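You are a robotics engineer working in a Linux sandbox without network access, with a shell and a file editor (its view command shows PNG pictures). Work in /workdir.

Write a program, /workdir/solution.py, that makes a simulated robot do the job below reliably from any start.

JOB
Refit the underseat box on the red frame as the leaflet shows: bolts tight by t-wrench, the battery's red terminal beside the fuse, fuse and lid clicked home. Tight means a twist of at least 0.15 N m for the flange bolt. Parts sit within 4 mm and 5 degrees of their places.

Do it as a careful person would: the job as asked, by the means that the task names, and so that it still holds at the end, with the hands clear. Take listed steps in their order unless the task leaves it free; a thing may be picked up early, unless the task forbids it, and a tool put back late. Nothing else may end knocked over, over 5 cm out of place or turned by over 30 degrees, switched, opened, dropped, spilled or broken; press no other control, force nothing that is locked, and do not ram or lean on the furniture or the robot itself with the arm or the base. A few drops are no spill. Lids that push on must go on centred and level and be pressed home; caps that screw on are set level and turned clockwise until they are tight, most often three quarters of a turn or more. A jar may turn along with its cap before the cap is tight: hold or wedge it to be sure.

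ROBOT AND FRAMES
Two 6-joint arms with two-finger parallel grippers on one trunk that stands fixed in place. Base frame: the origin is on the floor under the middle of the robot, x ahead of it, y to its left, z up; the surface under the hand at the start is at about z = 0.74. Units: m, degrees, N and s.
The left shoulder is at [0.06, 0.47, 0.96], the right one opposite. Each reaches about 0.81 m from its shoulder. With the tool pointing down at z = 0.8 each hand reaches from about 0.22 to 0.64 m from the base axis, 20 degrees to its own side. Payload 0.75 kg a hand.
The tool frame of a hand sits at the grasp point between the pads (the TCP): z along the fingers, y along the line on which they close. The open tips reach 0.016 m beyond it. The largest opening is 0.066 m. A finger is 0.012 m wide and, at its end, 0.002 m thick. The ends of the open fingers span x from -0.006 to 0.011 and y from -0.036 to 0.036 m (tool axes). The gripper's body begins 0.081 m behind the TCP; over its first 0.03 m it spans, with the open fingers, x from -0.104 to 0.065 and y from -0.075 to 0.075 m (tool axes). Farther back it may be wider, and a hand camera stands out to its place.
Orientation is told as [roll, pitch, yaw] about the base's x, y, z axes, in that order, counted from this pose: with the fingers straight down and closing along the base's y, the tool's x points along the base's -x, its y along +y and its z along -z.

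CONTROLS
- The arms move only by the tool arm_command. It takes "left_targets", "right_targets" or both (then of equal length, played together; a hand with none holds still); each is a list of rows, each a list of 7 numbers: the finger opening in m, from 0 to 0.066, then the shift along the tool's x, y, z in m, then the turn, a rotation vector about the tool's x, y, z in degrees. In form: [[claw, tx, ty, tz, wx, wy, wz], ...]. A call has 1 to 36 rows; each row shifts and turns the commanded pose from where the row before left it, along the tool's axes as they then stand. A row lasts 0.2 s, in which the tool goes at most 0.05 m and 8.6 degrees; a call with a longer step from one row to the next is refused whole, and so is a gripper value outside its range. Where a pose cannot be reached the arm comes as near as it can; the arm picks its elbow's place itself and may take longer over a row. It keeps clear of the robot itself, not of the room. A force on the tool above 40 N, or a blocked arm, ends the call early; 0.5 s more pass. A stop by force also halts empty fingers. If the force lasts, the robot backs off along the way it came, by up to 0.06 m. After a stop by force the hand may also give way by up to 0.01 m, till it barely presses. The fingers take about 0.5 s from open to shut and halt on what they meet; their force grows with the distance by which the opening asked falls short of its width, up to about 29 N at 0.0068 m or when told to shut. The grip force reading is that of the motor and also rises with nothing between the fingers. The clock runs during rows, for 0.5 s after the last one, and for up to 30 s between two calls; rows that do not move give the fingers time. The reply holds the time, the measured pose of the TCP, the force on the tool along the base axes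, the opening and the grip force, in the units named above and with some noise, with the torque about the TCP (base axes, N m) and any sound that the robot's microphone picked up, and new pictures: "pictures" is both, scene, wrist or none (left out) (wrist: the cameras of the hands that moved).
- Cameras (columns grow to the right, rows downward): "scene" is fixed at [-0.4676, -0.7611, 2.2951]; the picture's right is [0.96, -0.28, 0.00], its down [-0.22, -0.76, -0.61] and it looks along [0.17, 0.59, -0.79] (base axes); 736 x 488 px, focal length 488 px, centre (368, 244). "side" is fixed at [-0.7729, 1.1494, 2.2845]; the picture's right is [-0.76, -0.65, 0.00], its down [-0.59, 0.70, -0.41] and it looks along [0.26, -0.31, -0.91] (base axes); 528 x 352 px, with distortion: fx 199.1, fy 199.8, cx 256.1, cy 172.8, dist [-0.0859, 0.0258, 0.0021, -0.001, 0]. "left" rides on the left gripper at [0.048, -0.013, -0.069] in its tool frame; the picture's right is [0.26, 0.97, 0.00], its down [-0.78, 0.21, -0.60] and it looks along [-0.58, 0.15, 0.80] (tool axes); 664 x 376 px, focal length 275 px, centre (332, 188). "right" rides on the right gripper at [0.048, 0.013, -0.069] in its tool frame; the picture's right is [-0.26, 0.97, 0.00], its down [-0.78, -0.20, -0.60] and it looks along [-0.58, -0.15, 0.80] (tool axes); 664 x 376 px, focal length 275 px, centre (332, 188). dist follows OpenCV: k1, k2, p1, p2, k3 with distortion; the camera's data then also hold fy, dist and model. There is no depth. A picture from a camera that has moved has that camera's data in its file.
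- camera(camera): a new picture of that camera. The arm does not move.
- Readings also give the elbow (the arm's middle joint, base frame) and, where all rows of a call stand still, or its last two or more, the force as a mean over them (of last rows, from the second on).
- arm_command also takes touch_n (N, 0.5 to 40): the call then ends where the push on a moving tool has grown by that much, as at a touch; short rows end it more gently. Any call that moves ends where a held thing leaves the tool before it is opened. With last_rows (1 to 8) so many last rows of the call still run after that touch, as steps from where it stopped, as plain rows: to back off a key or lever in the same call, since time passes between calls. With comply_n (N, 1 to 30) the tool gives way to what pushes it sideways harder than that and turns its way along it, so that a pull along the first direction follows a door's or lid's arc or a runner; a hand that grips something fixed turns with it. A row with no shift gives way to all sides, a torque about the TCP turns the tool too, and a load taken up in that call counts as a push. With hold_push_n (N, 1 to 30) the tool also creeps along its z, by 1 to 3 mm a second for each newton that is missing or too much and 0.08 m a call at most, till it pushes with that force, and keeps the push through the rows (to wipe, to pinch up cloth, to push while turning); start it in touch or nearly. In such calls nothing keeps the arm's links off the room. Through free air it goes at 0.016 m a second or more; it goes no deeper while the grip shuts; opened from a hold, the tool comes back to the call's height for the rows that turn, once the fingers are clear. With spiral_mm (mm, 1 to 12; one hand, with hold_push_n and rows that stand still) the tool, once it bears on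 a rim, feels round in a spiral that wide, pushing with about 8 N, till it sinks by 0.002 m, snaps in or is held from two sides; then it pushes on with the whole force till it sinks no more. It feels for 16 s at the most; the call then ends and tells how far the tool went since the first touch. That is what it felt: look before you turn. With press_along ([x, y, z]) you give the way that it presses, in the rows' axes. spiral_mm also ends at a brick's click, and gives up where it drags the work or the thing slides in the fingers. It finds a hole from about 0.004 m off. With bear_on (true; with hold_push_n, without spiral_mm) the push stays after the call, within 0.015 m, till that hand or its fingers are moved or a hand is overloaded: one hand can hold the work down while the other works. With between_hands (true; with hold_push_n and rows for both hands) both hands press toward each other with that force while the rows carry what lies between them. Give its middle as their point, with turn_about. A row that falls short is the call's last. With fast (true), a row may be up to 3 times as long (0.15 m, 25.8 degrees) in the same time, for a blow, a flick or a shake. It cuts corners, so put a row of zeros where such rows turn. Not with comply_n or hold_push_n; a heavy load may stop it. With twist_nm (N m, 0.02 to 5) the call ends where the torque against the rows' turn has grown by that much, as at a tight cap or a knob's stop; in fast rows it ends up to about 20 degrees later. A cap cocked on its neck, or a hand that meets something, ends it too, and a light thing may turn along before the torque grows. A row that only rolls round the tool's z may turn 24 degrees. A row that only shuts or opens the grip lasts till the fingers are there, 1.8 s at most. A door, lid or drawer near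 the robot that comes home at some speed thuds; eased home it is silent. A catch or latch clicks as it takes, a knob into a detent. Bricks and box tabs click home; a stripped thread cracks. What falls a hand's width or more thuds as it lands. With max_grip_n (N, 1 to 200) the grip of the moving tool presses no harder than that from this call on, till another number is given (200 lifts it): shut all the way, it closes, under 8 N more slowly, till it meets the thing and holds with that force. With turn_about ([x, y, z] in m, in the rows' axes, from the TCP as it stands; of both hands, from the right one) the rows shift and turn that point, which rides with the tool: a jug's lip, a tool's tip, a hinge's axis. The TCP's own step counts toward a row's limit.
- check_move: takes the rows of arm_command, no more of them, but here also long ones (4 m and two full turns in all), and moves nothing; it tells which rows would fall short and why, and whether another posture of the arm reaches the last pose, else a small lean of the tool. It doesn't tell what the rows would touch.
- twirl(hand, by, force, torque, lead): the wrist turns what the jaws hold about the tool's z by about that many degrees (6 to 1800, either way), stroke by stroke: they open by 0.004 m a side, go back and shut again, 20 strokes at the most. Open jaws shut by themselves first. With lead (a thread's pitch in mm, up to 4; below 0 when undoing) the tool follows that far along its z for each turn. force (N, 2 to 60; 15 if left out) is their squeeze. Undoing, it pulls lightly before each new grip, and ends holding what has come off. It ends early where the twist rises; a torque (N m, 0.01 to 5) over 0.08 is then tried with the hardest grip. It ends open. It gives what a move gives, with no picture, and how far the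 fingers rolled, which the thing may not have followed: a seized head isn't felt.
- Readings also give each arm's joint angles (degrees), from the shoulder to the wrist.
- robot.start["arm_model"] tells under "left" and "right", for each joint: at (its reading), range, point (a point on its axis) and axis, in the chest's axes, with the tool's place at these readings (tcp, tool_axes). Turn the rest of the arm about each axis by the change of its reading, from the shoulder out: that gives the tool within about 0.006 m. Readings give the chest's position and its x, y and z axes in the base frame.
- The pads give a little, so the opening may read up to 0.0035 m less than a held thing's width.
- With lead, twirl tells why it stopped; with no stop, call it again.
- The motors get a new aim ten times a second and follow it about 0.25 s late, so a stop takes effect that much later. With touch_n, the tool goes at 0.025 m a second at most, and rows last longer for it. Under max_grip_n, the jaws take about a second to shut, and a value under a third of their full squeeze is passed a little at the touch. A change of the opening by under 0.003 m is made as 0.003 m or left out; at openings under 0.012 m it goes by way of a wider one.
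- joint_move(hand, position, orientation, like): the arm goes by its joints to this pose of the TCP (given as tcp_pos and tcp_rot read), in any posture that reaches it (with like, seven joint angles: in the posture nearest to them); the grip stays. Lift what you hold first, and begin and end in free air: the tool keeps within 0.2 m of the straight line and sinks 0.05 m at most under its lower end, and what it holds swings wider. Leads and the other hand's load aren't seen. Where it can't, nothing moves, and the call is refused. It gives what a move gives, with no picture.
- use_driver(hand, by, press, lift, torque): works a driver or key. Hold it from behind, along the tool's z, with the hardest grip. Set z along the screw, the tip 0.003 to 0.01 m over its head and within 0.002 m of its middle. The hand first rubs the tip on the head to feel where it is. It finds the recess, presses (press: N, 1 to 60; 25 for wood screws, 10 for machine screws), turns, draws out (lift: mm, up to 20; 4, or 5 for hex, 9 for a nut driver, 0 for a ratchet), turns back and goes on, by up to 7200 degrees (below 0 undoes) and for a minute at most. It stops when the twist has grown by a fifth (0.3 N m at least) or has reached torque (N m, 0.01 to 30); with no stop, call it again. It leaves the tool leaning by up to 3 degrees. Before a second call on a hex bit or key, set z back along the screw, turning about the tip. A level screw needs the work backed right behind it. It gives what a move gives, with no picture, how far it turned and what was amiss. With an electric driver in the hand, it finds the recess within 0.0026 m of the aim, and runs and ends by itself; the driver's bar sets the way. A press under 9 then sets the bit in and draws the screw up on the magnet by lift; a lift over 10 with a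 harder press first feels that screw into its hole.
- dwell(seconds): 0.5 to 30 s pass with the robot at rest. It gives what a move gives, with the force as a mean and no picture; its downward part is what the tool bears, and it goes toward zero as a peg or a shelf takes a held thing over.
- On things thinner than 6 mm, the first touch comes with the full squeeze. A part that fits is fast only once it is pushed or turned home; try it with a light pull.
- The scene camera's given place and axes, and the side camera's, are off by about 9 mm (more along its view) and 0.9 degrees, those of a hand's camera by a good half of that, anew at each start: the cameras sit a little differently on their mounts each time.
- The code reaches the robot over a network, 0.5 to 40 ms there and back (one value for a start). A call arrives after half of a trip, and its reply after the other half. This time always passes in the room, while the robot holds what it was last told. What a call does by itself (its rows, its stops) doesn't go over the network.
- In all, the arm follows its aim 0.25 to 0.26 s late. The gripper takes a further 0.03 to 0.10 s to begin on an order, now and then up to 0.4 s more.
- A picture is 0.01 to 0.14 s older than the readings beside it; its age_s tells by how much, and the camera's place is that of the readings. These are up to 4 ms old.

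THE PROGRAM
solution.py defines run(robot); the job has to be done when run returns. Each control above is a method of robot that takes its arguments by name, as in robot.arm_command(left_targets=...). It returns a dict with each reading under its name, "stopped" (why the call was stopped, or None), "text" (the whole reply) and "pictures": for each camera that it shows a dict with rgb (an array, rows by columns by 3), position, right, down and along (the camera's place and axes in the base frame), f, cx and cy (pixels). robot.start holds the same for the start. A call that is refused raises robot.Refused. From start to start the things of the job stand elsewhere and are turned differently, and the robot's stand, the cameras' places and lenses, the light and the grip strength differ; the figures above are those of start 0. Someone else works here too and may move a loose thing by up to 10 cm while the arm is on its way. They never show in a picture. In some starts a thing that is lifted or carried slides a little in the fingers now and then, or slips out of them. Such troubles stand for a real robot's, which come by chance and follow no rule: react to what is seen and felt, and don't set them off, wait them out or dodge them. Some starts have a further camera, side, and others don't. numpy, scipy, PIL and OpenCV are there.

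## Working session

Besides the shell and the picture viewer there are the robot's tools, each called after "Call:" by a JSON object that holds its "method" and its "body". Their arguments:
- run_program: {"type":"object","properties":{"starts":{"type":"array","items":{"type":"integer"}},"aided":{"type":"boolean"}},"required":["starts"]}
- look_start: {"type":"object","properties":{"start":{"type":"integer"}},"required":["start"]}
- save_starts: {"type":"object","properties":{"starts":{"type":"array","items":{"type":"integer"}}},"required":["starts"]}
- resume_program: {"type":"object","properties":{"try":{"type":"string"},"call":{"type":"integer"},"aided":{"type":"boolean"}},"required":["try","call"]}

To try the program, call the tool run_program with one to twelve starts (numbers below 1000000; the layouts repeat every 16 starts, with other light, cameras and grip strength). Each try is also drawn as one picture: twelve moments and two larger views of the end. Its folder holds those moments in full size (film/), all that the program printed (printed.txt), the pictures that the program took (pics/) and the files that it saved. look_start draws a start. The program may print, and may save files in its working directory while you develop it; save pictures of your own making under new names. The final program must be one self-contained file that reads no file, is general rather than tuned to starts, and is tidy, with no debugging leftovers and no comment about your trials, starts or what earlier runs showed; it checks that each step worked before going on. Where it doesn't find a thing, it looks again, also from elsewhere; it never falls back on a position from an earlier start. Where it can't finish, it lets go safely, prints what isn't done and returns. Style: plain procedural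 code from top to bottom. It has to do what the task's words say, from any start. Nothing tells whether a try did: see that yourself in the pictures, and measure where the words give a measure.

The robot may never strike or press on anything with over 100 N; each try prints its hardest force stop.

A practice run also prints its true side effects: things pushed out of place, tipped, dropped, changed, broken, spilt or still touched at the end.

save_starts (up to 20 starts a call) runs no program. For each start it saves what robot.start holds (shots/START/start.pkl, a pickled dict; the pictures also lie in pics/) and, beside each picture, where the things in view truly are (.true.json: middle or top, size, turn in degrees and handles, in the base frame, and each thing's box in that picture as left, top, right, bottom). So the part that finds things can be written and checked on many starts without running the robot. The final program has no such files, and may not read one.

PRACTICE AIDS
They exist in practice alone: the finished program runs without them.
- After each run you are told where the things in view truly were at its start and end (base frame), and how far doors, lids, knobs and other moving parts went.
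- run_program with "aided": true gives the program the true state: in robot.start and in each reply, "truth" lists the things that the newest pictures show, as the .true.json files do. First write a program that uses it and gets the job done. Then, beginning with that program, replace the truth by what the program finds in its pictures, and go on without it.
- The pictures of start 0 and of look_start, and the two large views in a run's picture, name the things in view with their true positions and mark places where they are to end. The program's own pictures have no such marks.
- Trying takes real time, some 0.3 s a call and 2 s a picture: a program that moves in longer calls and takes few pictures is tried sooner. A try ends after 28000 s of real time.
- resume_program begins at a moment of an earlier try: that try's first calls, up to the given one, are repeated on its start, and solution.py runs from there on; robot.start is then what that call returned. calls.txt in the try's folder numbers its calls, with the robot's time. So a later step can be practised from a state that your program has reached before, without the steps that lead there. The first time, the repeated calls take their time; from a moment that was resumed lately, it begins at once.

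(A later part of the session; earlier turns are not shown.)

View /workdir/runs/077_start138/film.png

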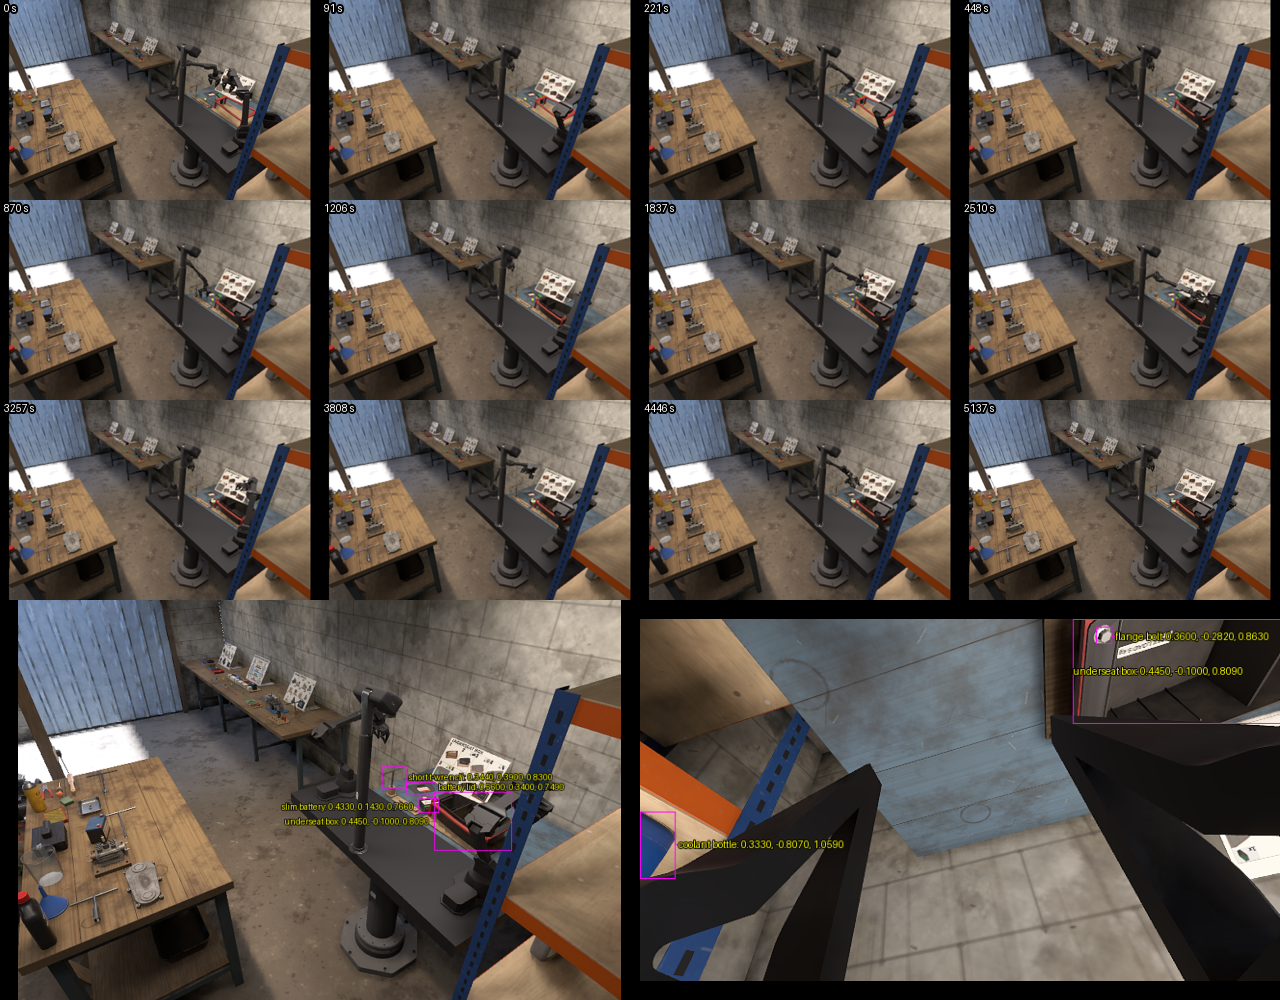

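View /workdir/runs/077_start140/film.png

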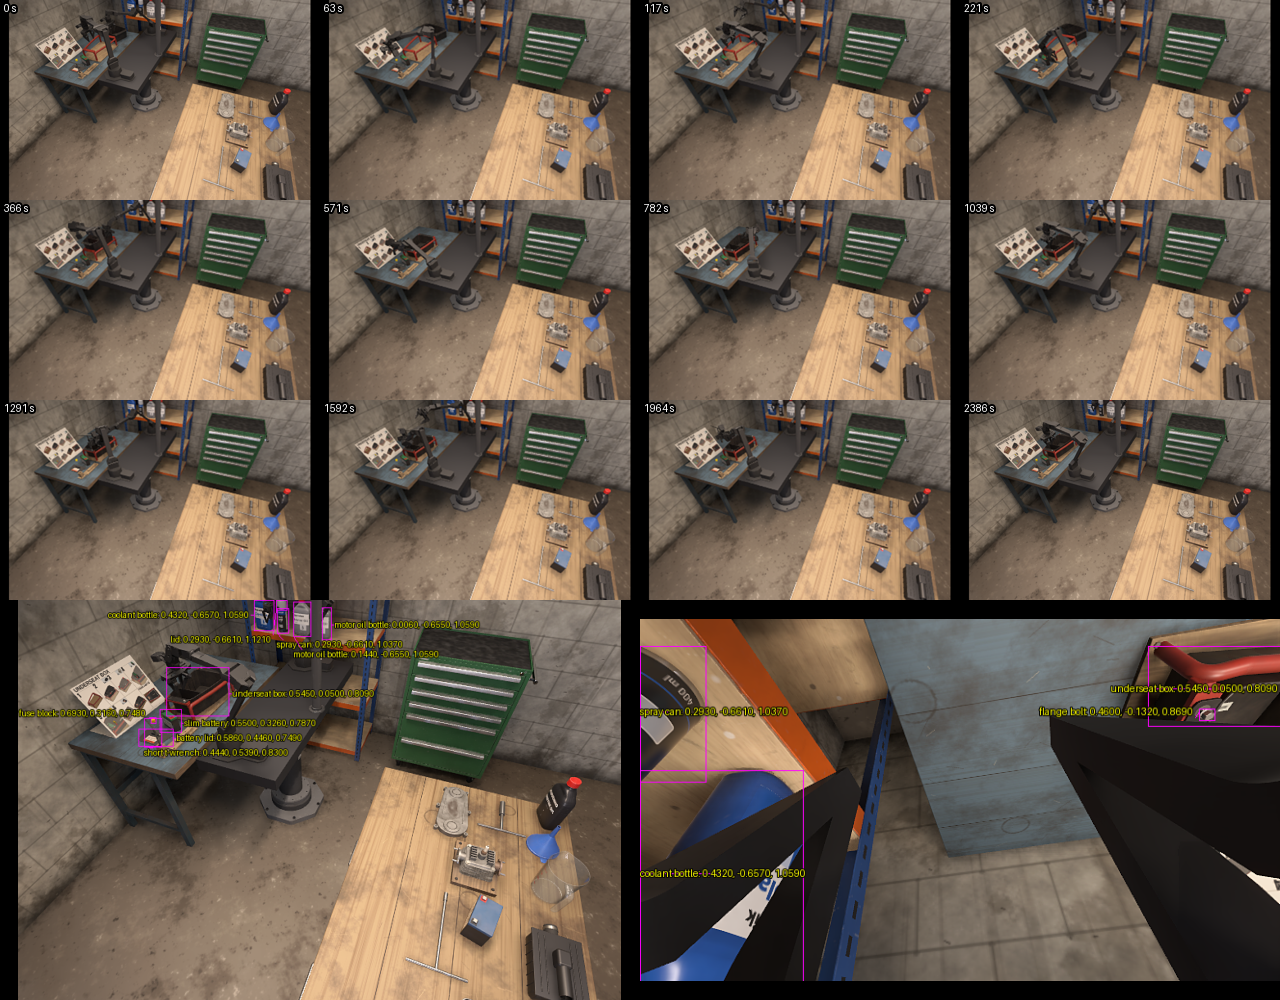

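```bash
cd /workdir; wc -l src/*.py; cat src/p9a*.py
```

```text
   238 src/p1.py
   175 src/p2.py
   185 src/p3.py
   252 src/p4.py
   109 src/p5.py
   227 src/p6.py
    29 src/p7.py
    91 src/p7a.py
    78 src/p7b.py
   240 src/p7c.py
   208 src/p8.py
   232 src/p9.py
   420 src/p9a.py
    66 src/p9b.py
  2550 total


# --------------------------------------------------------------- the wrench

SHAFT = 0.113, 0.0047                      # the height of the grip on the shaft, and the shaft's tool z in it
BAR = 0.1595, 0.022                        # the same for the grip along the bar
BESIDE = 0.032                             # how far apart two hands hold the shaft
HEAD = 0.0072                              # the height of the socket's mouth over a bolt's flange, on its head
TWISTS = 0.28, 0.4, 0.52                   # N m; a bolt is tight from 0.15 on, but rubbing also adds to the twist
UNLADEN = 'wrench', 'load', 'other arm'    # left out when the room round the wrench is judged


def beside(W, azimuth, height, depth):
    """The pose of a level tool that points along an azimuth and has the wrench at W between its fingers."""
    return W @ tool_on(pointing(azimuth - bearing(W[:3, 0]), 90), Z * height, np.array([PAD[0], 0, depth]))


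def over(h, point, azimuth):
    """The tool's pose that holds the wrench upright on a point while it points along an azimuth."""
    T = inv(ARM[h]['inside'])
    return pose(rz(azimuth - bearing(T[:3, 2])), point) @ T


def sweep(h, point):
    """The lowest and the highest azimuth between which a hand can swing round the wrench on a point."""
    spans = [[]]
    for azimuth in bearing(point - SHOULDER[h]) + np.arange(-87, 88, 3):
        qs = [posture(h, beside(shift(point), azimuth, *where), 4) for where in (SHAFT, BAR)]
        if all(q is not None and q[4] < -12 and clearance(h, q, 0.066, (*UNLADEN, 'shoulder')) > 0.004 for q in qs):
            spans[-1].append(azimuth)
        else:
            spans.append([])
    span = max(spans, key=len)
    if len(span) < 22:
        raise Failed('the %s hand has no room to turn the wrench' % h)
    return span[0], span[-1]


def swing(h, point, azimuth, gap=None, **options):
    """Turn the tool about the upright line through a point until it points along an azimuth."""
    T = goal(h)
    by = wrap(azimuth - bearing(T[:3, 2]))
    qs = trace(h, ARM[h]['q'], [about(point, rz(turn)) @ T for turn in np.linspace(0, by, int(abs(by) / 6) + 2)[1:]])
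    if qs is None:
        raise Failed('the %s hand cannot swing the wrench' % h)
    return follow(h, qs, gap, **options)


def evidence(views, W, solids, drops=(0,), blur=0, parts=(STEM, HANDLE)):
    """How much the views bear out some parts of the wrench, if it is lower than W by each of `drops` (mm)."""
    changes, stem = -np.outer(drops, [*W[:3, 2], 0, 0, 0]), [block(W, (-6.5, 6.5), (-6.5, 6.5), (0, 154))]
    found = [edge_scores(views, part, W, changes, blur, [*solids, *stem * (part is HANDLE)]) for part in parts]
    return sum((scores - 0.05) * weight for scores, weight in found)


def fit_wrench(views, W, spread, solids, drops, pivot):
    """The wrench's likely poses near W, or lower by one of `drops` (mm), with their scores. Its bar may be
    turned any way unless `spread` leaves no doubt of that."""
    W = refine(views, STEM, W, np.multiply(spread, [1, 1, 0, 1, 1, 0]), (3, 2, 1), solids, pivot=pivot)[0]
    yaws = np.arange(-90, 90, 4) if spread[5] else [0]
    table = np.float32([evidence(views, W @ pose(rz(yaw)), solids, drops, 2) for yaw in yaws])
    table -= np.add.outer(0.05 * np.abs(yaws), 0.15 * np.abs(drops))
    return [refine(views, WRENCH, W @ pose(rz(yaws[i]), -drops[j] * MM * Z), np.multiply(spread, 0.7),
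                   (2, 1, 1, 0, 0), solids, pivot=pivot) for i, j in peaks(table - table.min() + 1, 5)[:3]]


def see_wrench(views, W, spread, h=None):
    """The pose of the wrench that should be at W. It may lean on its foot, or have swung and slid in a hand."""
    if h:
        T = here(h)
        pivot, solids = at(T, [PAD[0], 0, SHAFT[1]]), finger_solids(T, opening(h))
        height, room = at(inv(W), pivot)[2], max(distances(W[None, :3, 3], ('wrench',))[0], 0)
        rise, fall = max(height - 0.07, 0.003) if spread[5] else 0.003, max(min(BAR[0] - height, room + 0.003), 0)
        drops = 1.5 * np.arange(-int(rise / 0.0015), int(fall / 0.0015) + 1)
        moved = [shift(depth * MM * T[:3, 2]) @ about(pivot, rot(T[:3, 1], swing)) @ W
                 for swing in range(-40, 41, 2) for depth in (-3, 0, 3)]
    else:
        pivot, solids, drops = W[:3, 3], (), 1.5 * np.arange(-2 * spread[2], 2 * spread[2] + 1)
        moved = [about(pivot, rot(lean, 1)) @ W for lean in lattice((-8, 8), (-8, 8), (0, 0), 1.6) / MM]
    parts = (STEM, HANDLE) if h else (STEM,)
    table = np.array([evidence(views, P, solids, drops, 2, parts) - 0.15 * np.abs(drops) for P in moved])
    guesses, fits = [(W, drops)], []
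    for i in np.argsort(-table.max(1)):
        if all(angle(moved[i], other) > 2.5 for other, _ in guesses[1:]):
            drop = drops[table[i].argmax()]
            guesses.append((moved[i] @ up(-drop * MM), drops - drop))
    for some in (guesses[:2], guesses[2:8]):
        fits += [fit for P, lower in some for fit in fit_wrench(views, P, spread, solids, lower, pivot)]
        seen, score = max(fits, key=lambda fit: evidence(views, fit[0], solids)[0]
                          - 0.05 * angle(fit[0], W) - 250 * apart(fit[0], W))
        print('   wrench', desc(seen), round(score, 2), NOW['is']('wrench', seen))  # DBG
        if score > 0.33 and np.linalg.norm(seen[:3, 2] - W[:3, 2]) < 0.05:
            break
    if score < 0.25:
        raise Failed('the wrench is not seen')
    return seen


def check_wrench(h, views, turn):
    """See how the wrench sits in a hand, with its own camera and some views by the other hand."""
    if not 0.004 < opening(h) < 0.012:
        raise Failed('the wrench is not in the hand')
    carry(h, 'wrench', inv(here(h)) @ see_wrench([snap(h), *views], held(h), [1.5, 1.5, 2, 1.5, 1.5, turn], h))


def check_socket(h):
    """See how the wrench hangs in a hand while the other one watches the socket. That one view leaves its
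    height in doubt, which therefore stays as it was known."""
    view, before = snap(OTHER[h]), grip_height(h)
    check_wrench(h, [dict(view, camera=NOW['watch'] @ view['camera'])], 0)
    if abs(grip_height(h) - before) > 0.008:
        raise Failed('the wrench seems to have slid in the fingers')
    carry(h, 'wrench', ARM[h]['inside'] @ up(grip_height(h) - before))


def grip_height(h):
    return at(inv(ARM[h]['inside']), PAD)[2]


def swung(h):
    """By how many degrees the wrench is off square in a hand."""
    return abs(slant(ARM[h]['inside'][:3, 2]) - 90)


def watch_bar(h):
    """Have the other hand look down on the wrench in a hand."""
    views = look(at(held(h), 0.13 * Z), 0.25, 2, (), (25, 62), OTHER[h])
    if views:
        check_wrench(h, views, 4)
    park(OTHER[h])


def watch_socket(h, W, name):
    """Have the other hand watch the socket go down to W and onto a thing, which shows by how much that
    hand's camera is off."""
    WORLD['wrench'] = [part for turn in range(-30, 31, 10) for part in wrench_blocks(W @ pose(rz(turn), 0.005 * Z))]
    views = look(middle(name) + 0.04 * Z, 0.17, 1, ('wrench',), (50, 90), OTHER[h])
    del WORLD['wrench']
    if not views:
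        raise Failed('the %s hand cannot watch the wrench' % OTHER[h])
    P, score = refine(views, kind(name)['model'], PLACE[name], [0.8, 0.8, 0.8, 0, 0, 1], (1, 1, 0, 0, 0))
    print('   watch', ((P - PLACE[name])[:3, 3] * 1000).round(1), round(score, 2), [np.linalg.norm(v['camera'][:3, 3] - middle(name)).round(3) for v in views])  # DBG
    NOW['watch'] = shift((PLACE[name] - P)[:3, 3] * (score > 0.1))
    check_socket(h)


def grasp_shaft(h):
    """Shut the fingers, which are round the shaft, on the wrench."""
    if not 0.004 < grip(h, 0) < 0.012:
        raise Failed('the fingers missed the wrench')
    I = inv(here(h)) @ PLACE['wrench']
    shaft = at(I, at(inv(I), PAD) * Z)
    carry(h, 'wrench', shift(-shaft[1] * Y) @ about(shaft, rz(wrap(180 - bearing(I[:3, 2])))) @ I)


def reach_wrench(h, azimuth, height=SHAFT[0]):
    """Come to the upright wrench from the side, and take it by its shaft."""
    T = beside(PLACE['wrench'], azimuth, height, SHAFT[1])
    travel(h, solve(h, T @ up(-0.06), posture(h, T), 1.5), 0.066)
    put('wrench', see_wrench([snap(h)], PLACE['wrench'], [1, 1, 1, 0.5, 0.5, 0]))
    T = beside(PLACE['wrench'], azimuth, height, SHAFT[1])
    line(h, T, 0.026, step=0.008)
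    learn(h)
    settle(h, T, tolerance=0.001, lever=0.05, tries=4)
    grasp_shaft(h)


def leave_wrench(h):
    """Open the fingers and back away from the upright wrench."""
    put('wrench', held(h))
    hold(h)
    follow(h, [joints(h)], 0.026)
    line(h, goal(h) @ up(-0.06), step=0.01)


def best_azimuth(h, point, height=SHAFT[0], wish=None):
    """The azimuth from which a hand best comes to the wrench on a point and lifts it, in sight of the other,
    and if possible close to one that is wished for."""
    def cost(azimuth):
        T = beside(shift(point), azimuth, height, SHAFT[1])
        q = posture(h, T, 6)
        way = q is not None and trace(h, q, [T @ up(-0.03), T @ up(-0.06), T @ up(-0.03), *lifts(T, 0.125)])
        if not way:
            return np.inf
        bent = -np.array(way)[:, 4]
        awkward = abs(azimuth - radial) + 0.3 * SIDE[h] * azimuth + 3 * max(0, 30 - bent[0]) + 5 * max(0, bent.max() - 98)
        awkward += 0 if wish is None else 2 * max(0, abs(wrap(azimuth - wish, 180)) - 18)
        return awkward - 5000 * min(least_room(h, way, 0.066, UNLADEN), 0.02)

    radial = bearing(point - SHOULDER[h])
    return min(radial + np.arange(-100, 101, 5), key=cost)


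def pass_wrench(g, inward=65):
    """Give the wrench from a hand to the other, which takes it beside the first one's fingers. Both point
    `inward` by so many degrees."""
    h, point = OTHER[g], np.array([0.36, 0, PLACE['box'][2, 3] + 0.18])
    print('   pass', g, inward)  # DBG
    travel(g, posture(g, over(g, point, -inward * SIDE[g])))
    watch_bar(g)
    put('wrench', held(g))
    height = grip_height(g)
    reach_wrench(h, -inward * SIDE[h], height - BESIDE if height > 0.092 else max(SHAFT[0], height + BESIDE))
    leave_wrench(g)
    del WORLD['wrench']
    park(g)


def wrench_stands():
    """Tell if the wrench is seen to stand where it was left."""
    for _ in range(2 if PLACE['wrench'][2, 2] > 0.8 else 0):
        views = look(middle('wrench'), 0.22, 3, ('wrench',), (20, 70))
        try:
            put('wrench', see_wrench(views, PLACE['wrench'], [1.5, 1.5, 4, 1, 1, 4]))
        except Failed:
            continue
        if apart(PLACE['stand'], PLACE['wrench']) < 0.02:
            put('stand', refine(views, STAND, PLACE['stand'], [1.5, 1.5, 0.5, 0, 0, 1], solids=WORLD['wrench'])[0])
            print('   stand', desc(PLACE['stand']))  # DBG
        return True
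    return False


def pick_up_wrench():
    """Take the wrench from where it has fallen, and have the other hand take it square."""
    if PLACE['wrench'][2, 2] > 0.8:
        seek('wrench')
    locate('wrench')
    put('wrench', PLACE['wrench'] @ pose(rz(180 * (PLACE['wrench'][2, 1] < 0))))
    h, how, T, _, _ = plan('wrench', PLACE['wrench'], [])
    park(OTHER[h])
    take(h, 'wrench', how, T)
    pass_wrench(h)


def get_wrench(h):
    """Have the wrench square in a hand: from where it is, and by way of the other hand if need be."""
    if not holder('wrench') and wrench_stands():
        point = PLACE['wrench'][:3, 3]
        g = 'left' if point[1] > 0 else 'right'
        reach_wrench(g, best_azimuth(g, point))
        line(g, up(0.1) @ goal(g), step=0.008)
    if not holder('wrench'):
        pick_up_wrench()
    if holder('wrench') == h and swung(h) > 4:
        pass_wrench(h)
    if holder('wrench') != h:
        pass_wrench(OTHER[h])


def hover(h, point, azimuth, height):
    """Bring the wrench above a point, and see that it is still square in the hand."""
    go_above(h, over(h, point, azimuth), height)
    watch_bar(h)
    if swung(h) > 12:
        raise Failed('the wrench has swung in the fingers')
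    return over(h, point, azimuth) @ ARM[h]['inside']


def feel_head(h, W):
    """Lower the wrench toward W, where it is turned so that the socket cannot go on the bolt. The touch on the
    head tells how far the wrench reaches down from the hand."""
    T = W @ inv(ARM[h]['inside'])
    line(h, up(0.016) @ T, step=0.008)
    learn(h)
    settle(h, up(0.015) @ T, ARM[h]['inside'][:3, 3], 0.001, 0.03, 3)
    for height in np.arange(0.001, -0.012, -0.003):
        line(h, up(height) @ T, step=0.003)
        above = held(h)[2, 3] - W[2, 3]
        print('   feel', round(height * 1000), desc(inv(W) @ held(h)), NOW['spy'](h))  # DBG
        if above > height + 0.0045:
            carry(h, 'wrench', ARM[h]['inside'] @ up(HEAD - above))
            return line(h, up(above + 0.008) @ T, step=0.004)
    raise Failed('the socket does not meet the bolt')


def engage(h, name, azimuth):
    """Set the socket on the head of a bolt, flats to flats, with the hand within 30 degrees of an azimuth."""
    point = at(PLACE[name], 0.0015 * Z)
    W = hover(h, point, azimuth, 0.075)
    turn = wrap(bearing(PLACE[name][:3, 0]) - bearing(W[:3, 0]), 60)
    feel_head(h, W @ pose(rz(turn - np.copysign(30, turn))))
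    W = W @ pose(rz(turn))
    line(h, up(0.03) @ W @ inv(ARM[h]['inside']), step=0.01)
    watch_socket(h, W, name)
    enter(h, W, HEAD, 0.009, 0.0013, 0.03, check_socket, (8, -8, 19, -19))
    put('wrench', pose(rz(bearing(held(h)[:3, 0])), point))
    hold(h)
    follow(h, [joints(h)], 0.026)
    park(OTHER[h])
    line(h, beside(PLACE['wrench'], bearing(goal(h)[:3, 2]), *SHAFT))
    see_bar(h, name)


def see_bar(h, name, azimuth=None):
    """Open the hand wide and note how the wrench and the bolt under it are turned, if need be as also seen
    from another azimuth. Gives the bar's bearing."""
    grip(h, 0.066)
    views = [snap(h)]
    if azimuth is not None:
        swing(h, PLACE['wrench'][:3, 3], azimuth)
        views.append(snap(h))
    yaw = bearing(see_wrench(views, PLACE['wrench'], [1, 1, 1, 1, 1, 3])[:3, 0])
    put('wrench', pose(rz(yaw), PLACE['wrench'][:3, 3]))
    put(name, pose(rz(yaw + 5), PLACE[name][:3, 3]))
    return yaw


def clockwise(before, after):
    """How far the bar has been turned between two of its bearings."""
    return (before - after + 25) % 180 - 25


def run_down(h, name, low, high):
    """Spin the wrench by its shaft, stroke by stroke, until it slips in the fingers."""
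    point = PLACE['wrench'][:3, 3]
    for _ in range(int(3000 / (high - low))):
        before = bearing(PLACE['wrench'][:3, 0])
        swing(h, point, high, 0.026)
        learn(h)
        grip(h, 0)
        swing(h, point, low)
        gap = opening(h)  # DBG
        short = clockwise(before, see_bar(h, name)) < 0.75 * (high - low)
        print('   stroke', _, round(clockwise(before, bearing(PLACE['wrench'][:3, 0]))), round(high - low), gap)  # DBG
        if short and clockwise(before, see_bar(h, name, low + 50)) < 0.75 * (high - low):
            return
    raise Failed('the bolt does not seat')


def pull_bar(h, name, azimuth, low, twist):
    """Take the wrench along its bar and turn it toward `low`. Tells if the twist came to be enough, and how
    far the wrench has turned."""
    point = PLACE['wrench'][:3, 3]
    T = beside(PLACE['wrench'], azimuth, *BAR)
    swing(h, point, azimuth, 0.066)
    line(h, up(SHAFT[0] - BAR[0]) @ T)
    line(h, T, step=0.01)
    learn(h)
    settle(h, T, tolerance=0.001, lever=0.05, tries=3)
    if not 0.006 < grip(h, 0) < 0.012:
        raise Failed('the fingers missed the bar')
    ran = swing(h, point, low, twist_nm=twist)
    print('   pulled', ran, round(azimuth - bearing(here(h)[:3, 2])), round(azimuth - low), opening(h), NOW['read'][h + '_ft_torque'])  # DBG
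    follow(h, [joints(h)], 0.066)
    line(h, beside(PLACE['wrench'], bearing(goal(h)[:3, 2]), SHAFT[0], BAR[1]), step=0.01)
    line(h, beside(PLACE['wrench'], bearing(goal(h)[:3, 2]), *SHAFT))
    return not ran, clockwise(azimuth, see_bar(h, name, azimuth))


def lift_wrench(h, azimuth):
    """Take the wrench by its shaft and lift it off the bolt. Where the socket binds, take it anew."""
    W = PLACE['wrench']
    for aside in (0, 5, -5, 10, -10):
        swing(h, W[:3, 3], azimuth + aside, 0.026)
        learn(h)
        settle(h, beside(W, azimuth + aside, *SHAFT), tolerance=0.001, lever=0.05, tries=3)
        grasp_shaft(h)
        T = goal(h)
        line(h, up(0.025) @ T, step=0.004)
        print('   lifted', desc(inv(T) @ here(h)))  # DBG
        if here(h)[2, 3] > T[2, 3] + 0.012:
            return line(h, up(0.075) @ T, step=0.005)
        line(h, T, step=0.005)
        put('wrench', W)
        hold(h)
        follow(h, [joints(h)], 0.026)
    raise Failed('the wrench binds on the bolt')


def tighten(n):
    """Run the n-th bolt down with the wrench, and tighten it by the bar."""
    name = BOLTS[n]
    h = 'left' if PLACE[name][1, 3] > PLACE['box'][1, 3] else 'right'
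    get_wrench(h)
    place = PLACE[name][:2, 3]
    seated = np.r_[place, hole('box', n, COLLAR_TOP)[2]]
    low, high = sweep(h, seated)
    centre = (low + high) / 2
    print('   sweep', low, high)  # DBG
    engage(h, name, centre)
    stops, turned = 0, 0
    for attempt in range(10):
        if not attempt or turned > 70:
            run_down(h, name, max(low, centre - 57), min(high, centre + 57))
            turned = 0
        put('wrench', pose(PLACE['wrench'][:3, :3], seated + 0.0015 * Z))
        put(name, pose(PLACE[name][:3, :3], seated))
        azimuth = low + (bearing(PLACE['wrench'][:3, 0]) - low) % 180
        if not low + 40 < azimuth < high:
            turn = -60 if azimuth - 60 > low + 40 and azimuth - 60 < high else 60
            lift_wrench(h, centre - turn / 2)
            engage(h, name, centre + turn / 2)
            continue
        stopped, more = pull_bar(h, name, azimuth, max(low, azimuth - 55), TWISTS[stops])
        stops, turned = stops + stopped, turned + more
        print('   tight?', stops, round(turned))  # DBG
        if stopped and (turned > 20 or stops == len(TWISTS)):
            return lift_wrench(h, centre)
    raise Failed('the %s does not get tight' % name)


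def return_wrench():
    """Put the wrench back. The hands meet at an angle that leaves its bar pointing about as it did at first."""
    h = 'left' if PLACE['stand'][1, 3] > 0 else 'right'
    g, point = OTHER[h], at(PLACE['stand'], STAND_FLOOR * MM * Z)
    if holder('wrench') == g:
        bar = bearing(held(g)[:3, 0]) - bearing(here(g)[:3, 2]) + best_azimuth(h, point, SHAFT[0] - BESIDE)
        pass_wrench(g, min(range(56, 125, 4), key=lambda inward: abs(wrap(bar + 2 * inward * SIDE[h] - NOW['bar'], 180))))
    get_wrench(h)
    wish = NOW['bar'] + bearing(here(h)[:3, 2]) - bearing(held(h)[:3, 0])
    W = hover(h, point, best_azimuth(h, point, grip_height(h), wish), 0.115)
    line(h, up(0.07) @ W @ inv(ARM[h]['inside']), step=0.01)
    watch_socket(h, up(0.04) @ W, 'stand')
    T = enter(h, W, (STAND_TOP - STAND_FLOOR) * MM, 0.008, 0.0016, 0.1, check_socket)
    line(h, up(0.001) @ T, step=0.006)
    print('   in stand', desc(inv(W) @ held(h)), NOW['spy'](h))  # DBG
    leave_wrench(h)
    if see_wrench([snap(h)], W, [1, 1, 2, 1.5, 1.5, 3])[2, 3] > point[2] + 0.01:
        raise Failed('the wrench does not stand in its stand')
```

```bash
cd /workdir; cat src/p9b*.py; cat runs/077_start140/printed.txt; ls runs/077_start140/pics | grep png | wc -l; ls runs/077_start140/pics | tail -5
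```

```text
# ------------------------------------------------------------------ the job

def set_down(h):
    """Lower the held thing straight down onto whatever is under it, and let go."""
    name = ARM[h]['thing']
    points = np.r_[at(held(h), kind(name).get('body', outline(name))), at(here(h), hand_points(opening(h)))]
    drop = next(z for z in np.arange(0, 1, 0.002) if distances(points - z * Z).min() < 0.001)
    line(h, up(-drop) @ here(h), step=0.005)
    put(name, held(h))
    let_go(h, min(opening(h) + 0.012, 0.066), 0.03)


def recover():
    """After a mishap: put down what is held, or note where it was lost, and get the hands clear."""
    for name in ('unseen', 'astray', *[ARM[h]['thing'] for h in HANDS]):
        WORLD.pop(name, None)
    for h in HANDS:
        name = ARM[h]['thing']
        if name and opening(h) < 0.0015:
            PLACE[name] = held(h)
            hold(h)
        elif name and name != 'wrench':
            try:
                places = rest_places(name, held(h)[:3, 3])
                put_down(h, (places + [where_taken(h)])[ways_on(h, [], places, 0).argmin()])
            except Failed:
                if ARM[h]['thing']:
                    set_down(h)
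        if not ARM[h]['thing']:
            grip(h, min(opening(h) + 0.012, 0.066))
            park(h)


STEPS = [('finding the things', explore, ()), ('the box on the frame', fit_box, ()),
         ('lining up the box', line_up_box, ()),
         *[('starting %s' % name, start_bolt, (n,)) for n, name in enumerate(BOLTS)],
         *[('tightening %s' % name, tighten, (n,)) for n, name in enumerate(BOLTS)],
         ('the wrench back in its stand', return_wrench, ()),
         ('the battery', fit_battery, ()), ('the fuse', fit_fuse, ()), ('the lid', fit_lid, ())]


def do(step, arguments):
    """Do a step, trying again after a mishap; tells if it got done."""
    for attempt in range(8):
        NOW['chance'] = min(attempt, 4)
        try:
            if attempt:
                recover()
            step(*arguments)
            return True
        except Exception as trouble:    # a failed check, a refused call, or pictures that show too little to go on
            print('Trouble:', trouble)
    return False


def run(robot):
    begin(robot)
    left = list(STEPS)
    while left and do(*left[0][1:]):
        left.pop(0)
    if holder('wrench') and not do(return_wrench, ()) and holder('wrench'):
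        do(set_down, (holder('wrench'),))
    do(recover, ())
    print('Not done: ' + ', '.join(what for what, _, _ in left) if left else 'Done.')
Trouble: the left arm was stopped in row 5 (left hand): the held thing left the tool; the commanded pose is now the measured one
Trouble: the wrench seems to have slid in the fingers
Trouble: the wrench seems to have slid in the fingers
Trouble: the wrench seems to have slid in the fingers
Trouble: the wrench seems to have slid in the fingers
Trouble: the wrench seems to have slid in the fingers
Trouble: the wrench seems to have slid in the fingers
Trouble: the wrench seems to have slid in the fingers
Trouble: the wrench seems to have slid in the fingers
Trouble: there is no free way for the left arm
Not done: tightening bolt 2, tightening bolt 3, tightening bolt 4, the wrench back in its stand, the battery, the fuse, the lid
325
993_right.png
994_left.json
994_left.png
999_right.json
999_right.png
```

```bash
cd /workdir; cat src/p8.py; cat src/p9.py
```

```text
# ------------------------------------------------------ taking and putting

def lowest(T, gap, name, most=0.003):
    """The tool's pose T, raised just enough for the fingers to stay off what is around."""
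    poses = [up(z) @ T for z in np.arange(0, most + 1e-6, 0.0005)]
    return max(poses, key=lambda U: min(distances(at(U, hand_points(gap)), (name,)).min(), 0.0005))


def go_above(h, T, height, gap=None):
    """Travel to a place above T, in the posture that also reaches T. A load that cannot be lifted there
    arrives tipped, so that the shoulder only has to sink from there on."""
    q = posture(h, T, 1.5)
    travel(h, solve(h, up(height) @ (T if q is None or may_rise(h, q) else tipped(h, T, 5)), q, 1.5), gap)


def pinch(h, T, gap):
    """Lower the tool to T with the fingers open by `gap`, shut them and give their opening."""
    line(h, up(0.008) @ T, gap, step=0.008)
    learn(h)
    settle(h, up(0.008) @ T, tolerance=0.0007, tries=4)
    if here(h)[2, 3] < T[2, 3] + 0.011:
        line(h, T, step=0.003)
        settle(h, T, tolerance=0.001, tries=2)
    if here(h)[2, 3] > T[2, 3] + 0.005:
        raise Failed('the fingers have landed on something')
    return grip(h, 0)


def carry(h, name, I):
    """Note that a hand holds a thing, whose pose in the tool frame is I."""
    hold(h, name, at(I, outline(name)), *load_of(name, inv(I)))
    ARM[h]['inside'] = I
    WORLD.pop(name, None)


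def holder(name):
    return next((h for h in HANDS if ARM[h]['thing'] == name), None)


def held(h):
    """The pose of the thing in a hand."""
    return here(h) @ ARM[h]['inside']


def finger_solids(T, gap):
    return [ConvexHull(at(T, part)).equations * [1, 1, 1, -1] for part in finger_parts(gap)]


def see_held(name, views, I, gap, T):
    """The pose, in the frame of the tool at T, of a thing that was at I between the fingers, and its score.
    It may have swung about the pads or slid down, and the box may hide some of it."""
    box = [np.c_[faces[:, :3] @ T[:3, :3], faces[:, 3] - faces[:, :3] @ T[:3, 3]] for faces in WORLD.get('box', [])]
    solids, doubt, down = finger_solids(np.eye(4), gap) + box, kind(name)['doubt'], -T[2, :3]
    model, spins = (BOLT_CLOSE, range(0, 60, 8)) if name in BOLTS else (kind(name)['model'], [0])
    changes = np.array([[*down * drop, droop * doubt[3], swing, 0] for swing in range(-30, 31, 2)
                        for drop in (0, 2, 4, 6, 9) for droop in (-2, -1, 0, 1, 2)])
    scores = edge_scores(views, model, I, changes, 2, solids, PAD)[0]
    likely = changes[np.argsort(0.001 * np.abs(changes).sum(1) - scores)]
    starts = [np.zeros(6), likely[0], likely[np.abs(likely - likely[0]).max(1) > 5][0]]
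    fits = [refine(views, model, shift(PAD) @ twist(change) @ shift(-PAD) @ I @ pose(rz(spin)), doubt,
                   solids=solids, pivot=PAD) for change, spin in product(starts, spins)]
    fits = [(J @ pose(rz(bearing((inv(J) @ I)[:3, 0]) * (name in BOLTS))), score) for J, score in fits]
    return max(fits, key=lambda fit: fit[1] - 0.003 * angle(fit[0], I) - 6 * np.linalg.norm(at(fit[0] @ inv(I), PAD) - PAD))


def check_hold(h):
    """Make sure that a hand still holds its thing, and see how it sits between the fingers. Of the box its own
    camera shows too little, so the other hand looks too."""
    name, how, T = ARM[h]['thing'], ARM[h]['grip'], here(h)
    if abs(opening(h) - how['width']) > 0.0015 + (0.1 if how['seats'] else 0.2) * how['width'] or opening(h) < 0.001:
        raise Failed('the %s is not well in the hand' % name)
    if how['seats']:
        views = [dict(snap(h), free=WHOLE)]
        if name == 'box':
            views += look(at(held(h), 0.1 * Z), 0.33, 2, (), (10, 60), OTHER[h])
            park(OTHER[h])
        views = [dict(view, camera=inv(T) @ view['camera']) for view in views]
        I, score = see_held(name, views, ARM[h]['inside'], opening(h), T)
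        print('   hold', name, desc(inv(ARM[h]['inside']) @ I), round(score, 2), opening(h), 'tilt %.0f' % slant((here(h) @ I)[:3, 2]), NOW['is'](name, here(h) @ I))  # DBG
        NOW['extra'].append((NOW['pictures'], len(views), name, h, ARM[h]['inside'], I, T, how))  # DBG
        if score > 0.15:
            carry(h, name, I)


def take(h, name, how, T):
    """Pick a thing up from where it is known to be, with the tool at T."""
    K, P = kind(name), PLACE[name]
    NOW['tried'].append(T)
    q = solve(h, up(K['rise']) @ T, posture(h, T), 1.5)
    travel(h, q, next((gap for gap in (0.066, 0.045) if clearance(h, q, gap) > 0.006), how['gap']))
    seen, score = refine([snap(h)], K['model'], P, [1.2, 1.2, 0.3, 0.3, 0.3, K['doubt'][5]], pull=0.005)
    print('   pre', name, h, desc(T), ((seen - P)[:3, 3] * 1000).round(1), round(score, 2), NOW['is'](name, seen))  # DBG
    if score < (0.1 if name in BOLTS + ['wrench'] else 0.2):
        raise Failed('the %s is not where it was' % name)
    shifts, T = slide(h, name, P, T), seen @ inv(P) @ T
    put(name, seen)
    if pinch(h, lowest(T, how['gap'], name), how['gap']) < 0.001:
        NOW['missed'].append(middle(name))
        raise Failed('the fingers missed the %s' % name)
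    I = shift((inv(here(h)) @ T)[:3, 3] * [1, 0, 1]) @ inv(how['tool'])
    for by in shifts:
        line(h, shift(by + 0.001 * Z) @ T, step=0.003)
        put(name, shift(by) @ seen)
    if shifts:
        T = shift(shifts[-1]) @ T
        learn(h, 0.5)
        print('   slid', by, desc(inv(T) @ here(h)), strain(h, joints(h), load_of(name, inv(I))))  # DBG
    ARM[h].update(grip=how, taken=goal(h))
    carry(h, name, I)
    NOW['limit'] = np.clip(strain(h, joints(h)) + 0.3, STALL - 0.55, STALL + 0.1)
    line(h, up(K['rise']) @ T, step=0.008)
    check_hold(h)
    NOW['tried'].pop()


def let_go(h, gap, rise):
    """Open the fingers and raise the hand."""
    hold(h)
    follow(h, [joints(h)], gap)
    line(h, up(rise) @ goal(h), step=0.008)


def put_down(h, P):
    """Set the held thing down at P."""
    name, gap = ARM[h]['thing'], ARM[h]['grip']['gap']
    T, rise = lowest(P @ inv(ARM[h]['inside']), gap, name), kind(name)['rise']
    print('   put down', name, desc(P))  # DBG
    go_above(h, T, rise)
    line(h, T, step=0.005)
    put(name, P)
    let_go(h, gap, rise)


def ways_on(h, endings, places, left):
    """The effort of each way to go on with the thing in a hand: the endings, the places, and last of all putting
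    it back. A slight swing in the fingers is overlooked where that helps, any swing where nothing else does."""
    name, how, seen = ARM[h]['thing'], ARM[h]['grip'], ARM[h]['inside']
    meant, slight = inv(how['tool']), 4 if 'lies' in kind(name) else 1.5
    nearer = pose(between(seen, meant, slight / max(angle(seen, meant), slight))[:3, :3], seen[:3, 3])
    tables = [np.r_[efforts(h, name, dict(how, tool=inv(I)), endings, places) + left + extra, 1e3]
              for I, extra in ((seen, 0), (nearer, 1.5), (meant, 100))]
    best = np.argmin(np.min(tables, 1))
    if best == 1:
        carry(h, name, nearer)
    return tables[best]


def where_taken(h):
    """The pose of the held thing with the hand back where it took it."""
    P = ARM[h]['taken'] @ ARM[h]['inside']
    heights = [at(T, outline(ARM[h]['thing']))[:, 2].min() for T in (P, PLACE[ARM[h]['thing']])]
    return up(max(0, heights[1] - heights[0])) @ P


def fetch(name, endings):
    """Bring a thing above its place, in a grip in which it can be fitted there; gives the hand and the
    ending that it can take. With no endings, the thing is put aside."""
    used = []
    while len(used) < 6:
        locate(name)
        h, how, T, places, left = plan(name, PLACE[name], endings, used)
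        park(OTHER[h])
        take(h, name, how, T)
        costs = ways_on(h, endings, places, left)
        while costs.argmin() < len(endings):
            k = costs.argmin()
            go_above(h, endings[k][0] @ inv(ARM[h]['inside']), (endings[k][-1] - endings[k][0])[2, 3])
            check_hold(h)
            costs = np.where(np.isinf(costs), np.inf, ways_on(h, endings, places, left))
            if np.isfinite(costs[k]) or ARM[h]['mass'] > HEAVY:
                return h, endings[k]
        used.append((places + [where_taken(h)])[costs.argmin() - len(endings)])
        put_down(h, used[-1])
        if not endings:
            return None
    raise Failed('the %s could not be brought into a good grip' % name)


def enter(h, P, mouth, entry, play, lever, check, turns=(), deeper=0):
    """Lower the held thing toward P and by `entry` into an opening whose mouth is `mouth` above P, and then to
    make sure by `deeper`. Where it lands on the rim, try again turned or beside that place. Gives the tool's
    pose that takes it on to P."""
    def sunk():
        return (P[2, 3] + mouth - held(h)[2, 3]) / entry

    ahead = unit((P @ inv(ARM[h]['inside']))[:3, :3] @ (Z - X) * [1, 1, 0] + 1e-9)
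    beside = np.cross(Z, ahead)
    around = [(-a, -b, 0) for a, b in [(0, 0), (0.6, 0), *ring(1.1, 6)[[1, 5, 3, 0, 2, 4]], *ring(2, 7)]]
    for a, b, turn in around[:4] + [(-0.3, 0, turn) for turn in turns] + around[4:]:
        I = ARM[h]['inside']
        T = shift((a * ahead + b * beside) * play) @ P @ pose(rz(turn)) @ inv(I)
        line(h, up(mouth + 0.0045) @ T, step=0.008)
        learn(h)
        settle(h, up(mouth + 0.0035) @ T, I[:3, 3], 0.3 * play + 0.0001, lever, 6)
        line(h, up(mouth - entry) @ T, step=0.003)
        print('   enter', round(a, 1), round(b, 1), turn, desc(inv(P) @ held(h)), NOW['spy'](h))  # DBG
        if 0.35 < sunk() < 0.6:    # it may only have slid in the fingers
            check(h)
        if sunk() > 0.35 and deeper:
            line(h, up(mouth - deeper) @ shift((here(h) - T)[:3, 3] * [1, 1, 0]) @ T, step=0.003)
            print('   deeper', desc(inv(P) @ held(h)))  # DBG
        if sunk() > max(0.35, (deeper - 0.0055) / entry):
            return shift((here(h) - T)[:3, 3] * [1, 1, 0]) @ T
        line(h, up(mouth + 0.008) @ T, step=0.004)
        check(h)
    raise Failed('the %s does not go in' % ARM[h]['thing'])


# ------------------------------------------------------ the box and its parts

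def hole(name, n, height):
    return at(PLACE[name], np.r_[HOLES[n], height] * MM)


def see_ring(views, model, point):
    """The middle of a hole or collar that is expected at a point."""
    T, score = refine(views, model, shift(point), [2, 2, 0.7, 0, 0, 0], (3, 2, 2, 1, 1, 0, 0, 0))
    print('   ring', ((T[:3, 3] - point) * 1000).round(1), round(score, 2))  # DBG
    if score < 0.15:
        raise Failed('a hole for a bolt is not seen')
    return T[:3, 3]


def see_box(x, tilt=0.3):
    """Look at the part of the box around x (mm), and note where the box is as seen from there."""
    views = look(at(PLACE['box'], np.array([x, 0, 105]) * MM), 0.2, 3, ('box', 'frame', 'battery'), (0, 40))
    B, score = refine(views, BOX, PLACE['box'], [2, 2, 3 * tilt, tilt, 0.7 * tilt, 0.5])
    print('   box', desc(B), round(score, 2), NOW['is']('box', B))  # DBG
    if score < SURE:
        raise Failed('the box is not seen on the frame')
    put('box', B)


def eased(h, P):
    """The tool's pose that has the box at P. If the box has swung so that the hand has no room there, the hand
    turns back as far as it needs to; the frame then swings the box back."""
    tools = [P @ inv(ARM[h]['inside']) @ about(PAD, ry(turn)) for turn in sorted(range(-30, 31, 3), key=abs)]
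    return max(tools, key=lambda T: min(least_room(h, trace(h, ARM[h]['q'], [T]), 0.012, ('load',), 0.03), 0.004))


def lower_box(seat):
    h, _ = fetch('box', [lifts(up(0.02) @ seat, 0.125)])
    for height in (0.135, 0.122, 0.075, 0.045):
        T = eased(h, up(height) @ seat)
        line(h, T, step=0.005)
        learn(h)
        settle(h, T, ARM[h]['centre'], 0.002, 0.15, 4)
        print('   box at', height, desc(inv(seat) @ held(h)), 'strain', strain(h, joints(h)))  # DBG
        if here(h)[2, 3] > T[2, 3] + 0.012:
            raise Failed('the box has caught on the frame')
        if height > 0.05:
            check_hold(h)
    for height in (0.025, 0.006):
        line(h, eased(h, up(height) @ seat), step=0.004)
        print('   box at', height, desc(inv(seat) @ held(h)), NOW['read'][h + '_wrist_force'])  # DBG
    put('box', seat)
    let_go(h, 0.012, 0.06)
    see_box(0, 0.8)


def fit_box():
    """Clear the frame, note where two of its holes are, and lower the box into it."""
    def seated():
        B = PLACE['box']
        return apart(B, seat) < 0.006 and angle(B, seat) < 2 and B[2, 3] < seat[2, 3] + 0.003

    seat = level(PLACE['frame']) @ up(BOX_RISE * MM)
    for name in ['fuse'] + BOLTS:
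        if name in WORLD and cv2.pointPolygonTest(np.float32(RIM), at(inv(seat), middle(name))[:2] / MM, True) > -45:
            fetch(name, [])
    for n in {0, 2} - set(THREADS):
        views = look(hole('frame', n, PLATE_TOP), 0.15, 3, ('frame',), (0, 35))
        THREADS[n] = see_ring(views, THREAD, hole('frame', n, PLATE_TOP)), views
    first, second = THREADS[0][0], THREADS[2][0]
    R = rz(bearing(second - first) - bearing(HOLES[2] - HOLES[0]))
    seat = pose(R, (first + second) / 2 - R @ np.r_[(HOLES[0] + HOLES[2]) / 2, PLATE_TOP - BOX_RISE] * MM)
    if apart(PLACE['box'], seat) < 0.15:
        locate('box')
    if not seated():
        lower_box(seat)
    if not seated():
        raise Failed('the box does not sit on the frame')
    FITTED.add('box')


def collar_error(n):
    """How far the n-th collar has to move to be over its hole, as seen from where the hole was seen."""
    thread, views = THREADS[n]
    park(OTHER[views[0]['hand']])
    above = thread + (COLLAR_TOP + BOX_RISE - PLATE_TOP) * MM * Z
    return (above - see_ring([look_again(view) for view in views], COLLAR, above)) * [1, 1, 0]


def drag_box(end, by):
    """Take the wall of the box near one of its ends, and shift it a little."""
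    options = [(effort(h, 'box', lifts(PLACE['box'], 0.03), how, 0.014), h, how)
               for h in HANDS for how in wall_grips((105 * end, 120 * end), 4)]
    cost, h, how = min(options, key=lambda option: option[0])
    if np.isinf(cost):
        raise Failed('no hand reaches the end of the box')
    park(OTHER[h])
    T = PLACE['box'] @ how['tool']
    go_above(h, T, 0.03, 0.014)
    pinch(h, T, 0.014)
    slide = ((here(h) - T)[:3, 3] @ T[:3, 1]) * T[:3, 1]
    settle(h, shift((by - slide) * [1, 1, 0]) @ here(h), tolerance=0.0004, tries=5)
    let_go(h, 0.014, 0.03)


def line_up_box():
    """Bring the collars of the box over the frame's holes."""
    for attempt in range(8):
        errors = {np.sign(HOLES[n][0]): collar_error(n) for n in THREADS}
        print('   line up', {k: (e * 1000).round(1) for k, e in errors.items()})  # DBG
        end = max(errors, key=lambda end: np.linalg.norm(errors[end]))
        if np.linalg.norm(errors[end]) < 0.0011 + 0.00015 * attempt:
            return
        see_box(140 * end)
        drag_box(end, 0.85 * errors[end])
    raise Failed('the box could not be lined up with the holes')


def stands(name, seat):
    """Tell if a bolt that was set down near its seat is seen to stand there."""
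    if name not in WORLD or apart(PLACE[name], seat) > 0.004:
        return False
    views = look(middle(name), 0.13, 2, (name, 'box'), (25, 60))
    P, score = max((refine(views, BOLT, seat @ pose(rz(yaw)), [1, 1, 1, 3, 3, 8], solids=WORLD['box'])
                    for yaw in (0, 20, 40)), key=lambda fit: fit[1])
    print('   started', desc(inv(seat) @ P), round(score, 2), NOW['is'](name, P))  # DBG
    upright = score > 0.12 and slant(P[:3, 2]) < 8 and P[2, 3] < seat[2, 3] + 0.003
    put(name, level(P) if upright else P)
    return upright


def start_bolt(n):
    """Set a bolt into the n-th hole and give it a first turn with the fingers."""
    name = BOLTS[n]
    collar = hole('box', n, COLLAR_TOP)
    if not stands(name, shift(collar + 0.0048 * Z)):
        seat = shift(see_ring(look(collar, 0.15, 3, ('box', 'frame'), (0, 40)), COLLAR, collar) + 0.0048 * Z)
        stages = (0, 0), (0, 20), (0, 40), (0.03, 40), (0.03, 20), (0.03, 0)
        endings = [[up(z) @ seat @ pose(rz(yaw - turn)) for z, turn in stages] for yaw in range(0, 360, 15)]
        h, way = fetch(name, endings)
        T = enter(h, way[0], 0.0052, 0.0065, 0.0012, 0.012, check_hold)
        foot = at(T, ARM[h]['inside'][:3, 3])
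        qs = trace(h, ARM[h]['q'], [up(-0.003) @ about(foot, rz(-turn)) @ T for turn in range(5, 41, 5)])
        if qs is None or not follow(h, qs):
            raise Failed('the %s cannot be turned' % name)
        print('   turned', desc(inv(seat) @ held(h)), NOW['spy'](h))  # DBG
        put(name, seat)
        let_go(h, 0.022, 0.03)
        if not stands(name, seat):
            raise Failed('the %s does not stand in its hole' % name)
    FITTED.add(name)


def push_down(h, force):
    """Push straight down with about this force, from where the hand was last led. With no force the hand
    only leans on the friction of its joints."""
    q = ARM[h]['q']
    down = torques(h, q, -Z, PAD)
    way = np.clip(down / 0.05, -1, 1) * (1 if force else 0.6)
    send(h, [aim(h, q, way) + np.degrees(force * down / STIFFNESS)] * 3)


def press_home(h, T, seat, gap):
    """Lower the tool to T and push, harder each time, until the held thing is heard to click into its seat
    and does not pop out as the fingers open."""
    name, clicks = ARM[h]['thing'], NOW['clicks']
    line(h, T, step=0.003)
    for force in (4, 7, 10, 12):
        push_down(h, force)
        print('   press', force, desc(held(h)), NOW['read'][h + '_wrist_force'], NOW['read'][h + '_ft_torque'])  # DBG
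        if NOW['clicks'] > clicks:
            push_down(h, 0)
            grip(h, gap)
            print('   opened', desc(held(h)), NOW['read'][h + '_wrist_force'], NOW['clicks'] - clicks)  # DBG
            if NOW['clicks'] > clicks:
                put(name, seat)
                FITTED.add(name)
                return let_go(h, gap, 0.05)
            grip(h, 0)
    raise Failed('the %s does not click home' % name)


def sits(seat):
    """Tell if the battery, if it was set down near its seat, is seen to sit there."""
    if 'battery' not in WORLD or apart(PLACE['battery'], seat) > 0.04:
        return False
    views = look(middle('battery') + 0.045 * Z, 0.2, 2, ('box', 'battery'))
    on_rim = [up(0.0009 * abs(lean)) @ seat @ about(0.045 * Z, rot(X, lean)) for lean in (-16, -8, 8, 16)]
    fits = [refine(views, BATTERY, P, [2, 2, 3, 2, 2, 2], solids=WORLD['box']) for P in [PLACE['battery']] + on_rim]
    P, score = max(fits, key=lambda fit: fit[1] - 0.005 * angle(fit[0], seat))
    print('   fitted', desc(inv(seat) @ P), round(score, 2), NOW['is']('battery', P))  # DBG
    put('battery', P)
    return score > 0.15 and apart(P @ up(0.07), seat @ up(0.07)) < 0.004 and angle(P, seat) < 4


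def fit_battery():
    """The battery's red terminal is at its low y, as is the fuse in the box."""
    see_box(-110)
    seat = PLACE['box'] @ shift(np.array([-111.9, 0, 4.4]) * MM)
    if not sits(seat):
        h, _ = fetch('battery', [lifts(up(0.015) @ seat, 0.1)])
        T = enter(h, seat, 0.0296, 0.006, 0.002, 0.04, check_hold, deeper=0.014)
        low = next((z for z in (0.002, 0.005, 0.008, 0.012)
                    if least_room(h, straight(h, ARM[h]['q'], up(z) @ T), 0.044, ('load',), 0.002) > 0.001), 0.015)
        line(h, up(low) @ T, step=0.004)
        print('   lowered', low, desc(inv(seat) @ held(h)), NOW['spy'](h))  # DBG
        put('battery', seat)
        let_go(h, 0.046, 0.05)
        if not sits(seat):
            raise Failed('the battery does not sit in its well')
    FITTED.add('battery')


def fit_fuse():
    if 'fuse' in FITTED:
        return
    see_box(SOCKET[0])
    h, way = fetch('fuse', [lifts(PLACE['box'] @ pose(rz(yaw), (SOCKET - 14 * Z) * MM), 0.06) for yaw in (0, 180)])
    seat = up(-0.003) @ way[0]
    press_home(h, enter(h, seat, 0.011, 0.008, 0.0008, 0.015, check_hold), seat, 0.028)


def fit_lid():
    if 'lid' in FITTED:
        return
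    see_box(-107)
    seat = PLACE['box'] @ shift(np.array([-107, 0, 99.5]) * MM)
    h, _ = fetch('lid', [lifts(seat, 0.04)])
    I = ARM[h]['inside']
    for height in (0.013, 0.005):
        line(h, up(height + 0.001) @ seat @ inv(I), step=0.008)
        learn(h)
        settle(h, up(height) @ seat @ inv(I), I[:3, 3], 0.0006, 0.06, 5)
    press_home(h, seat @ inv(I), seat, 0.026)
```

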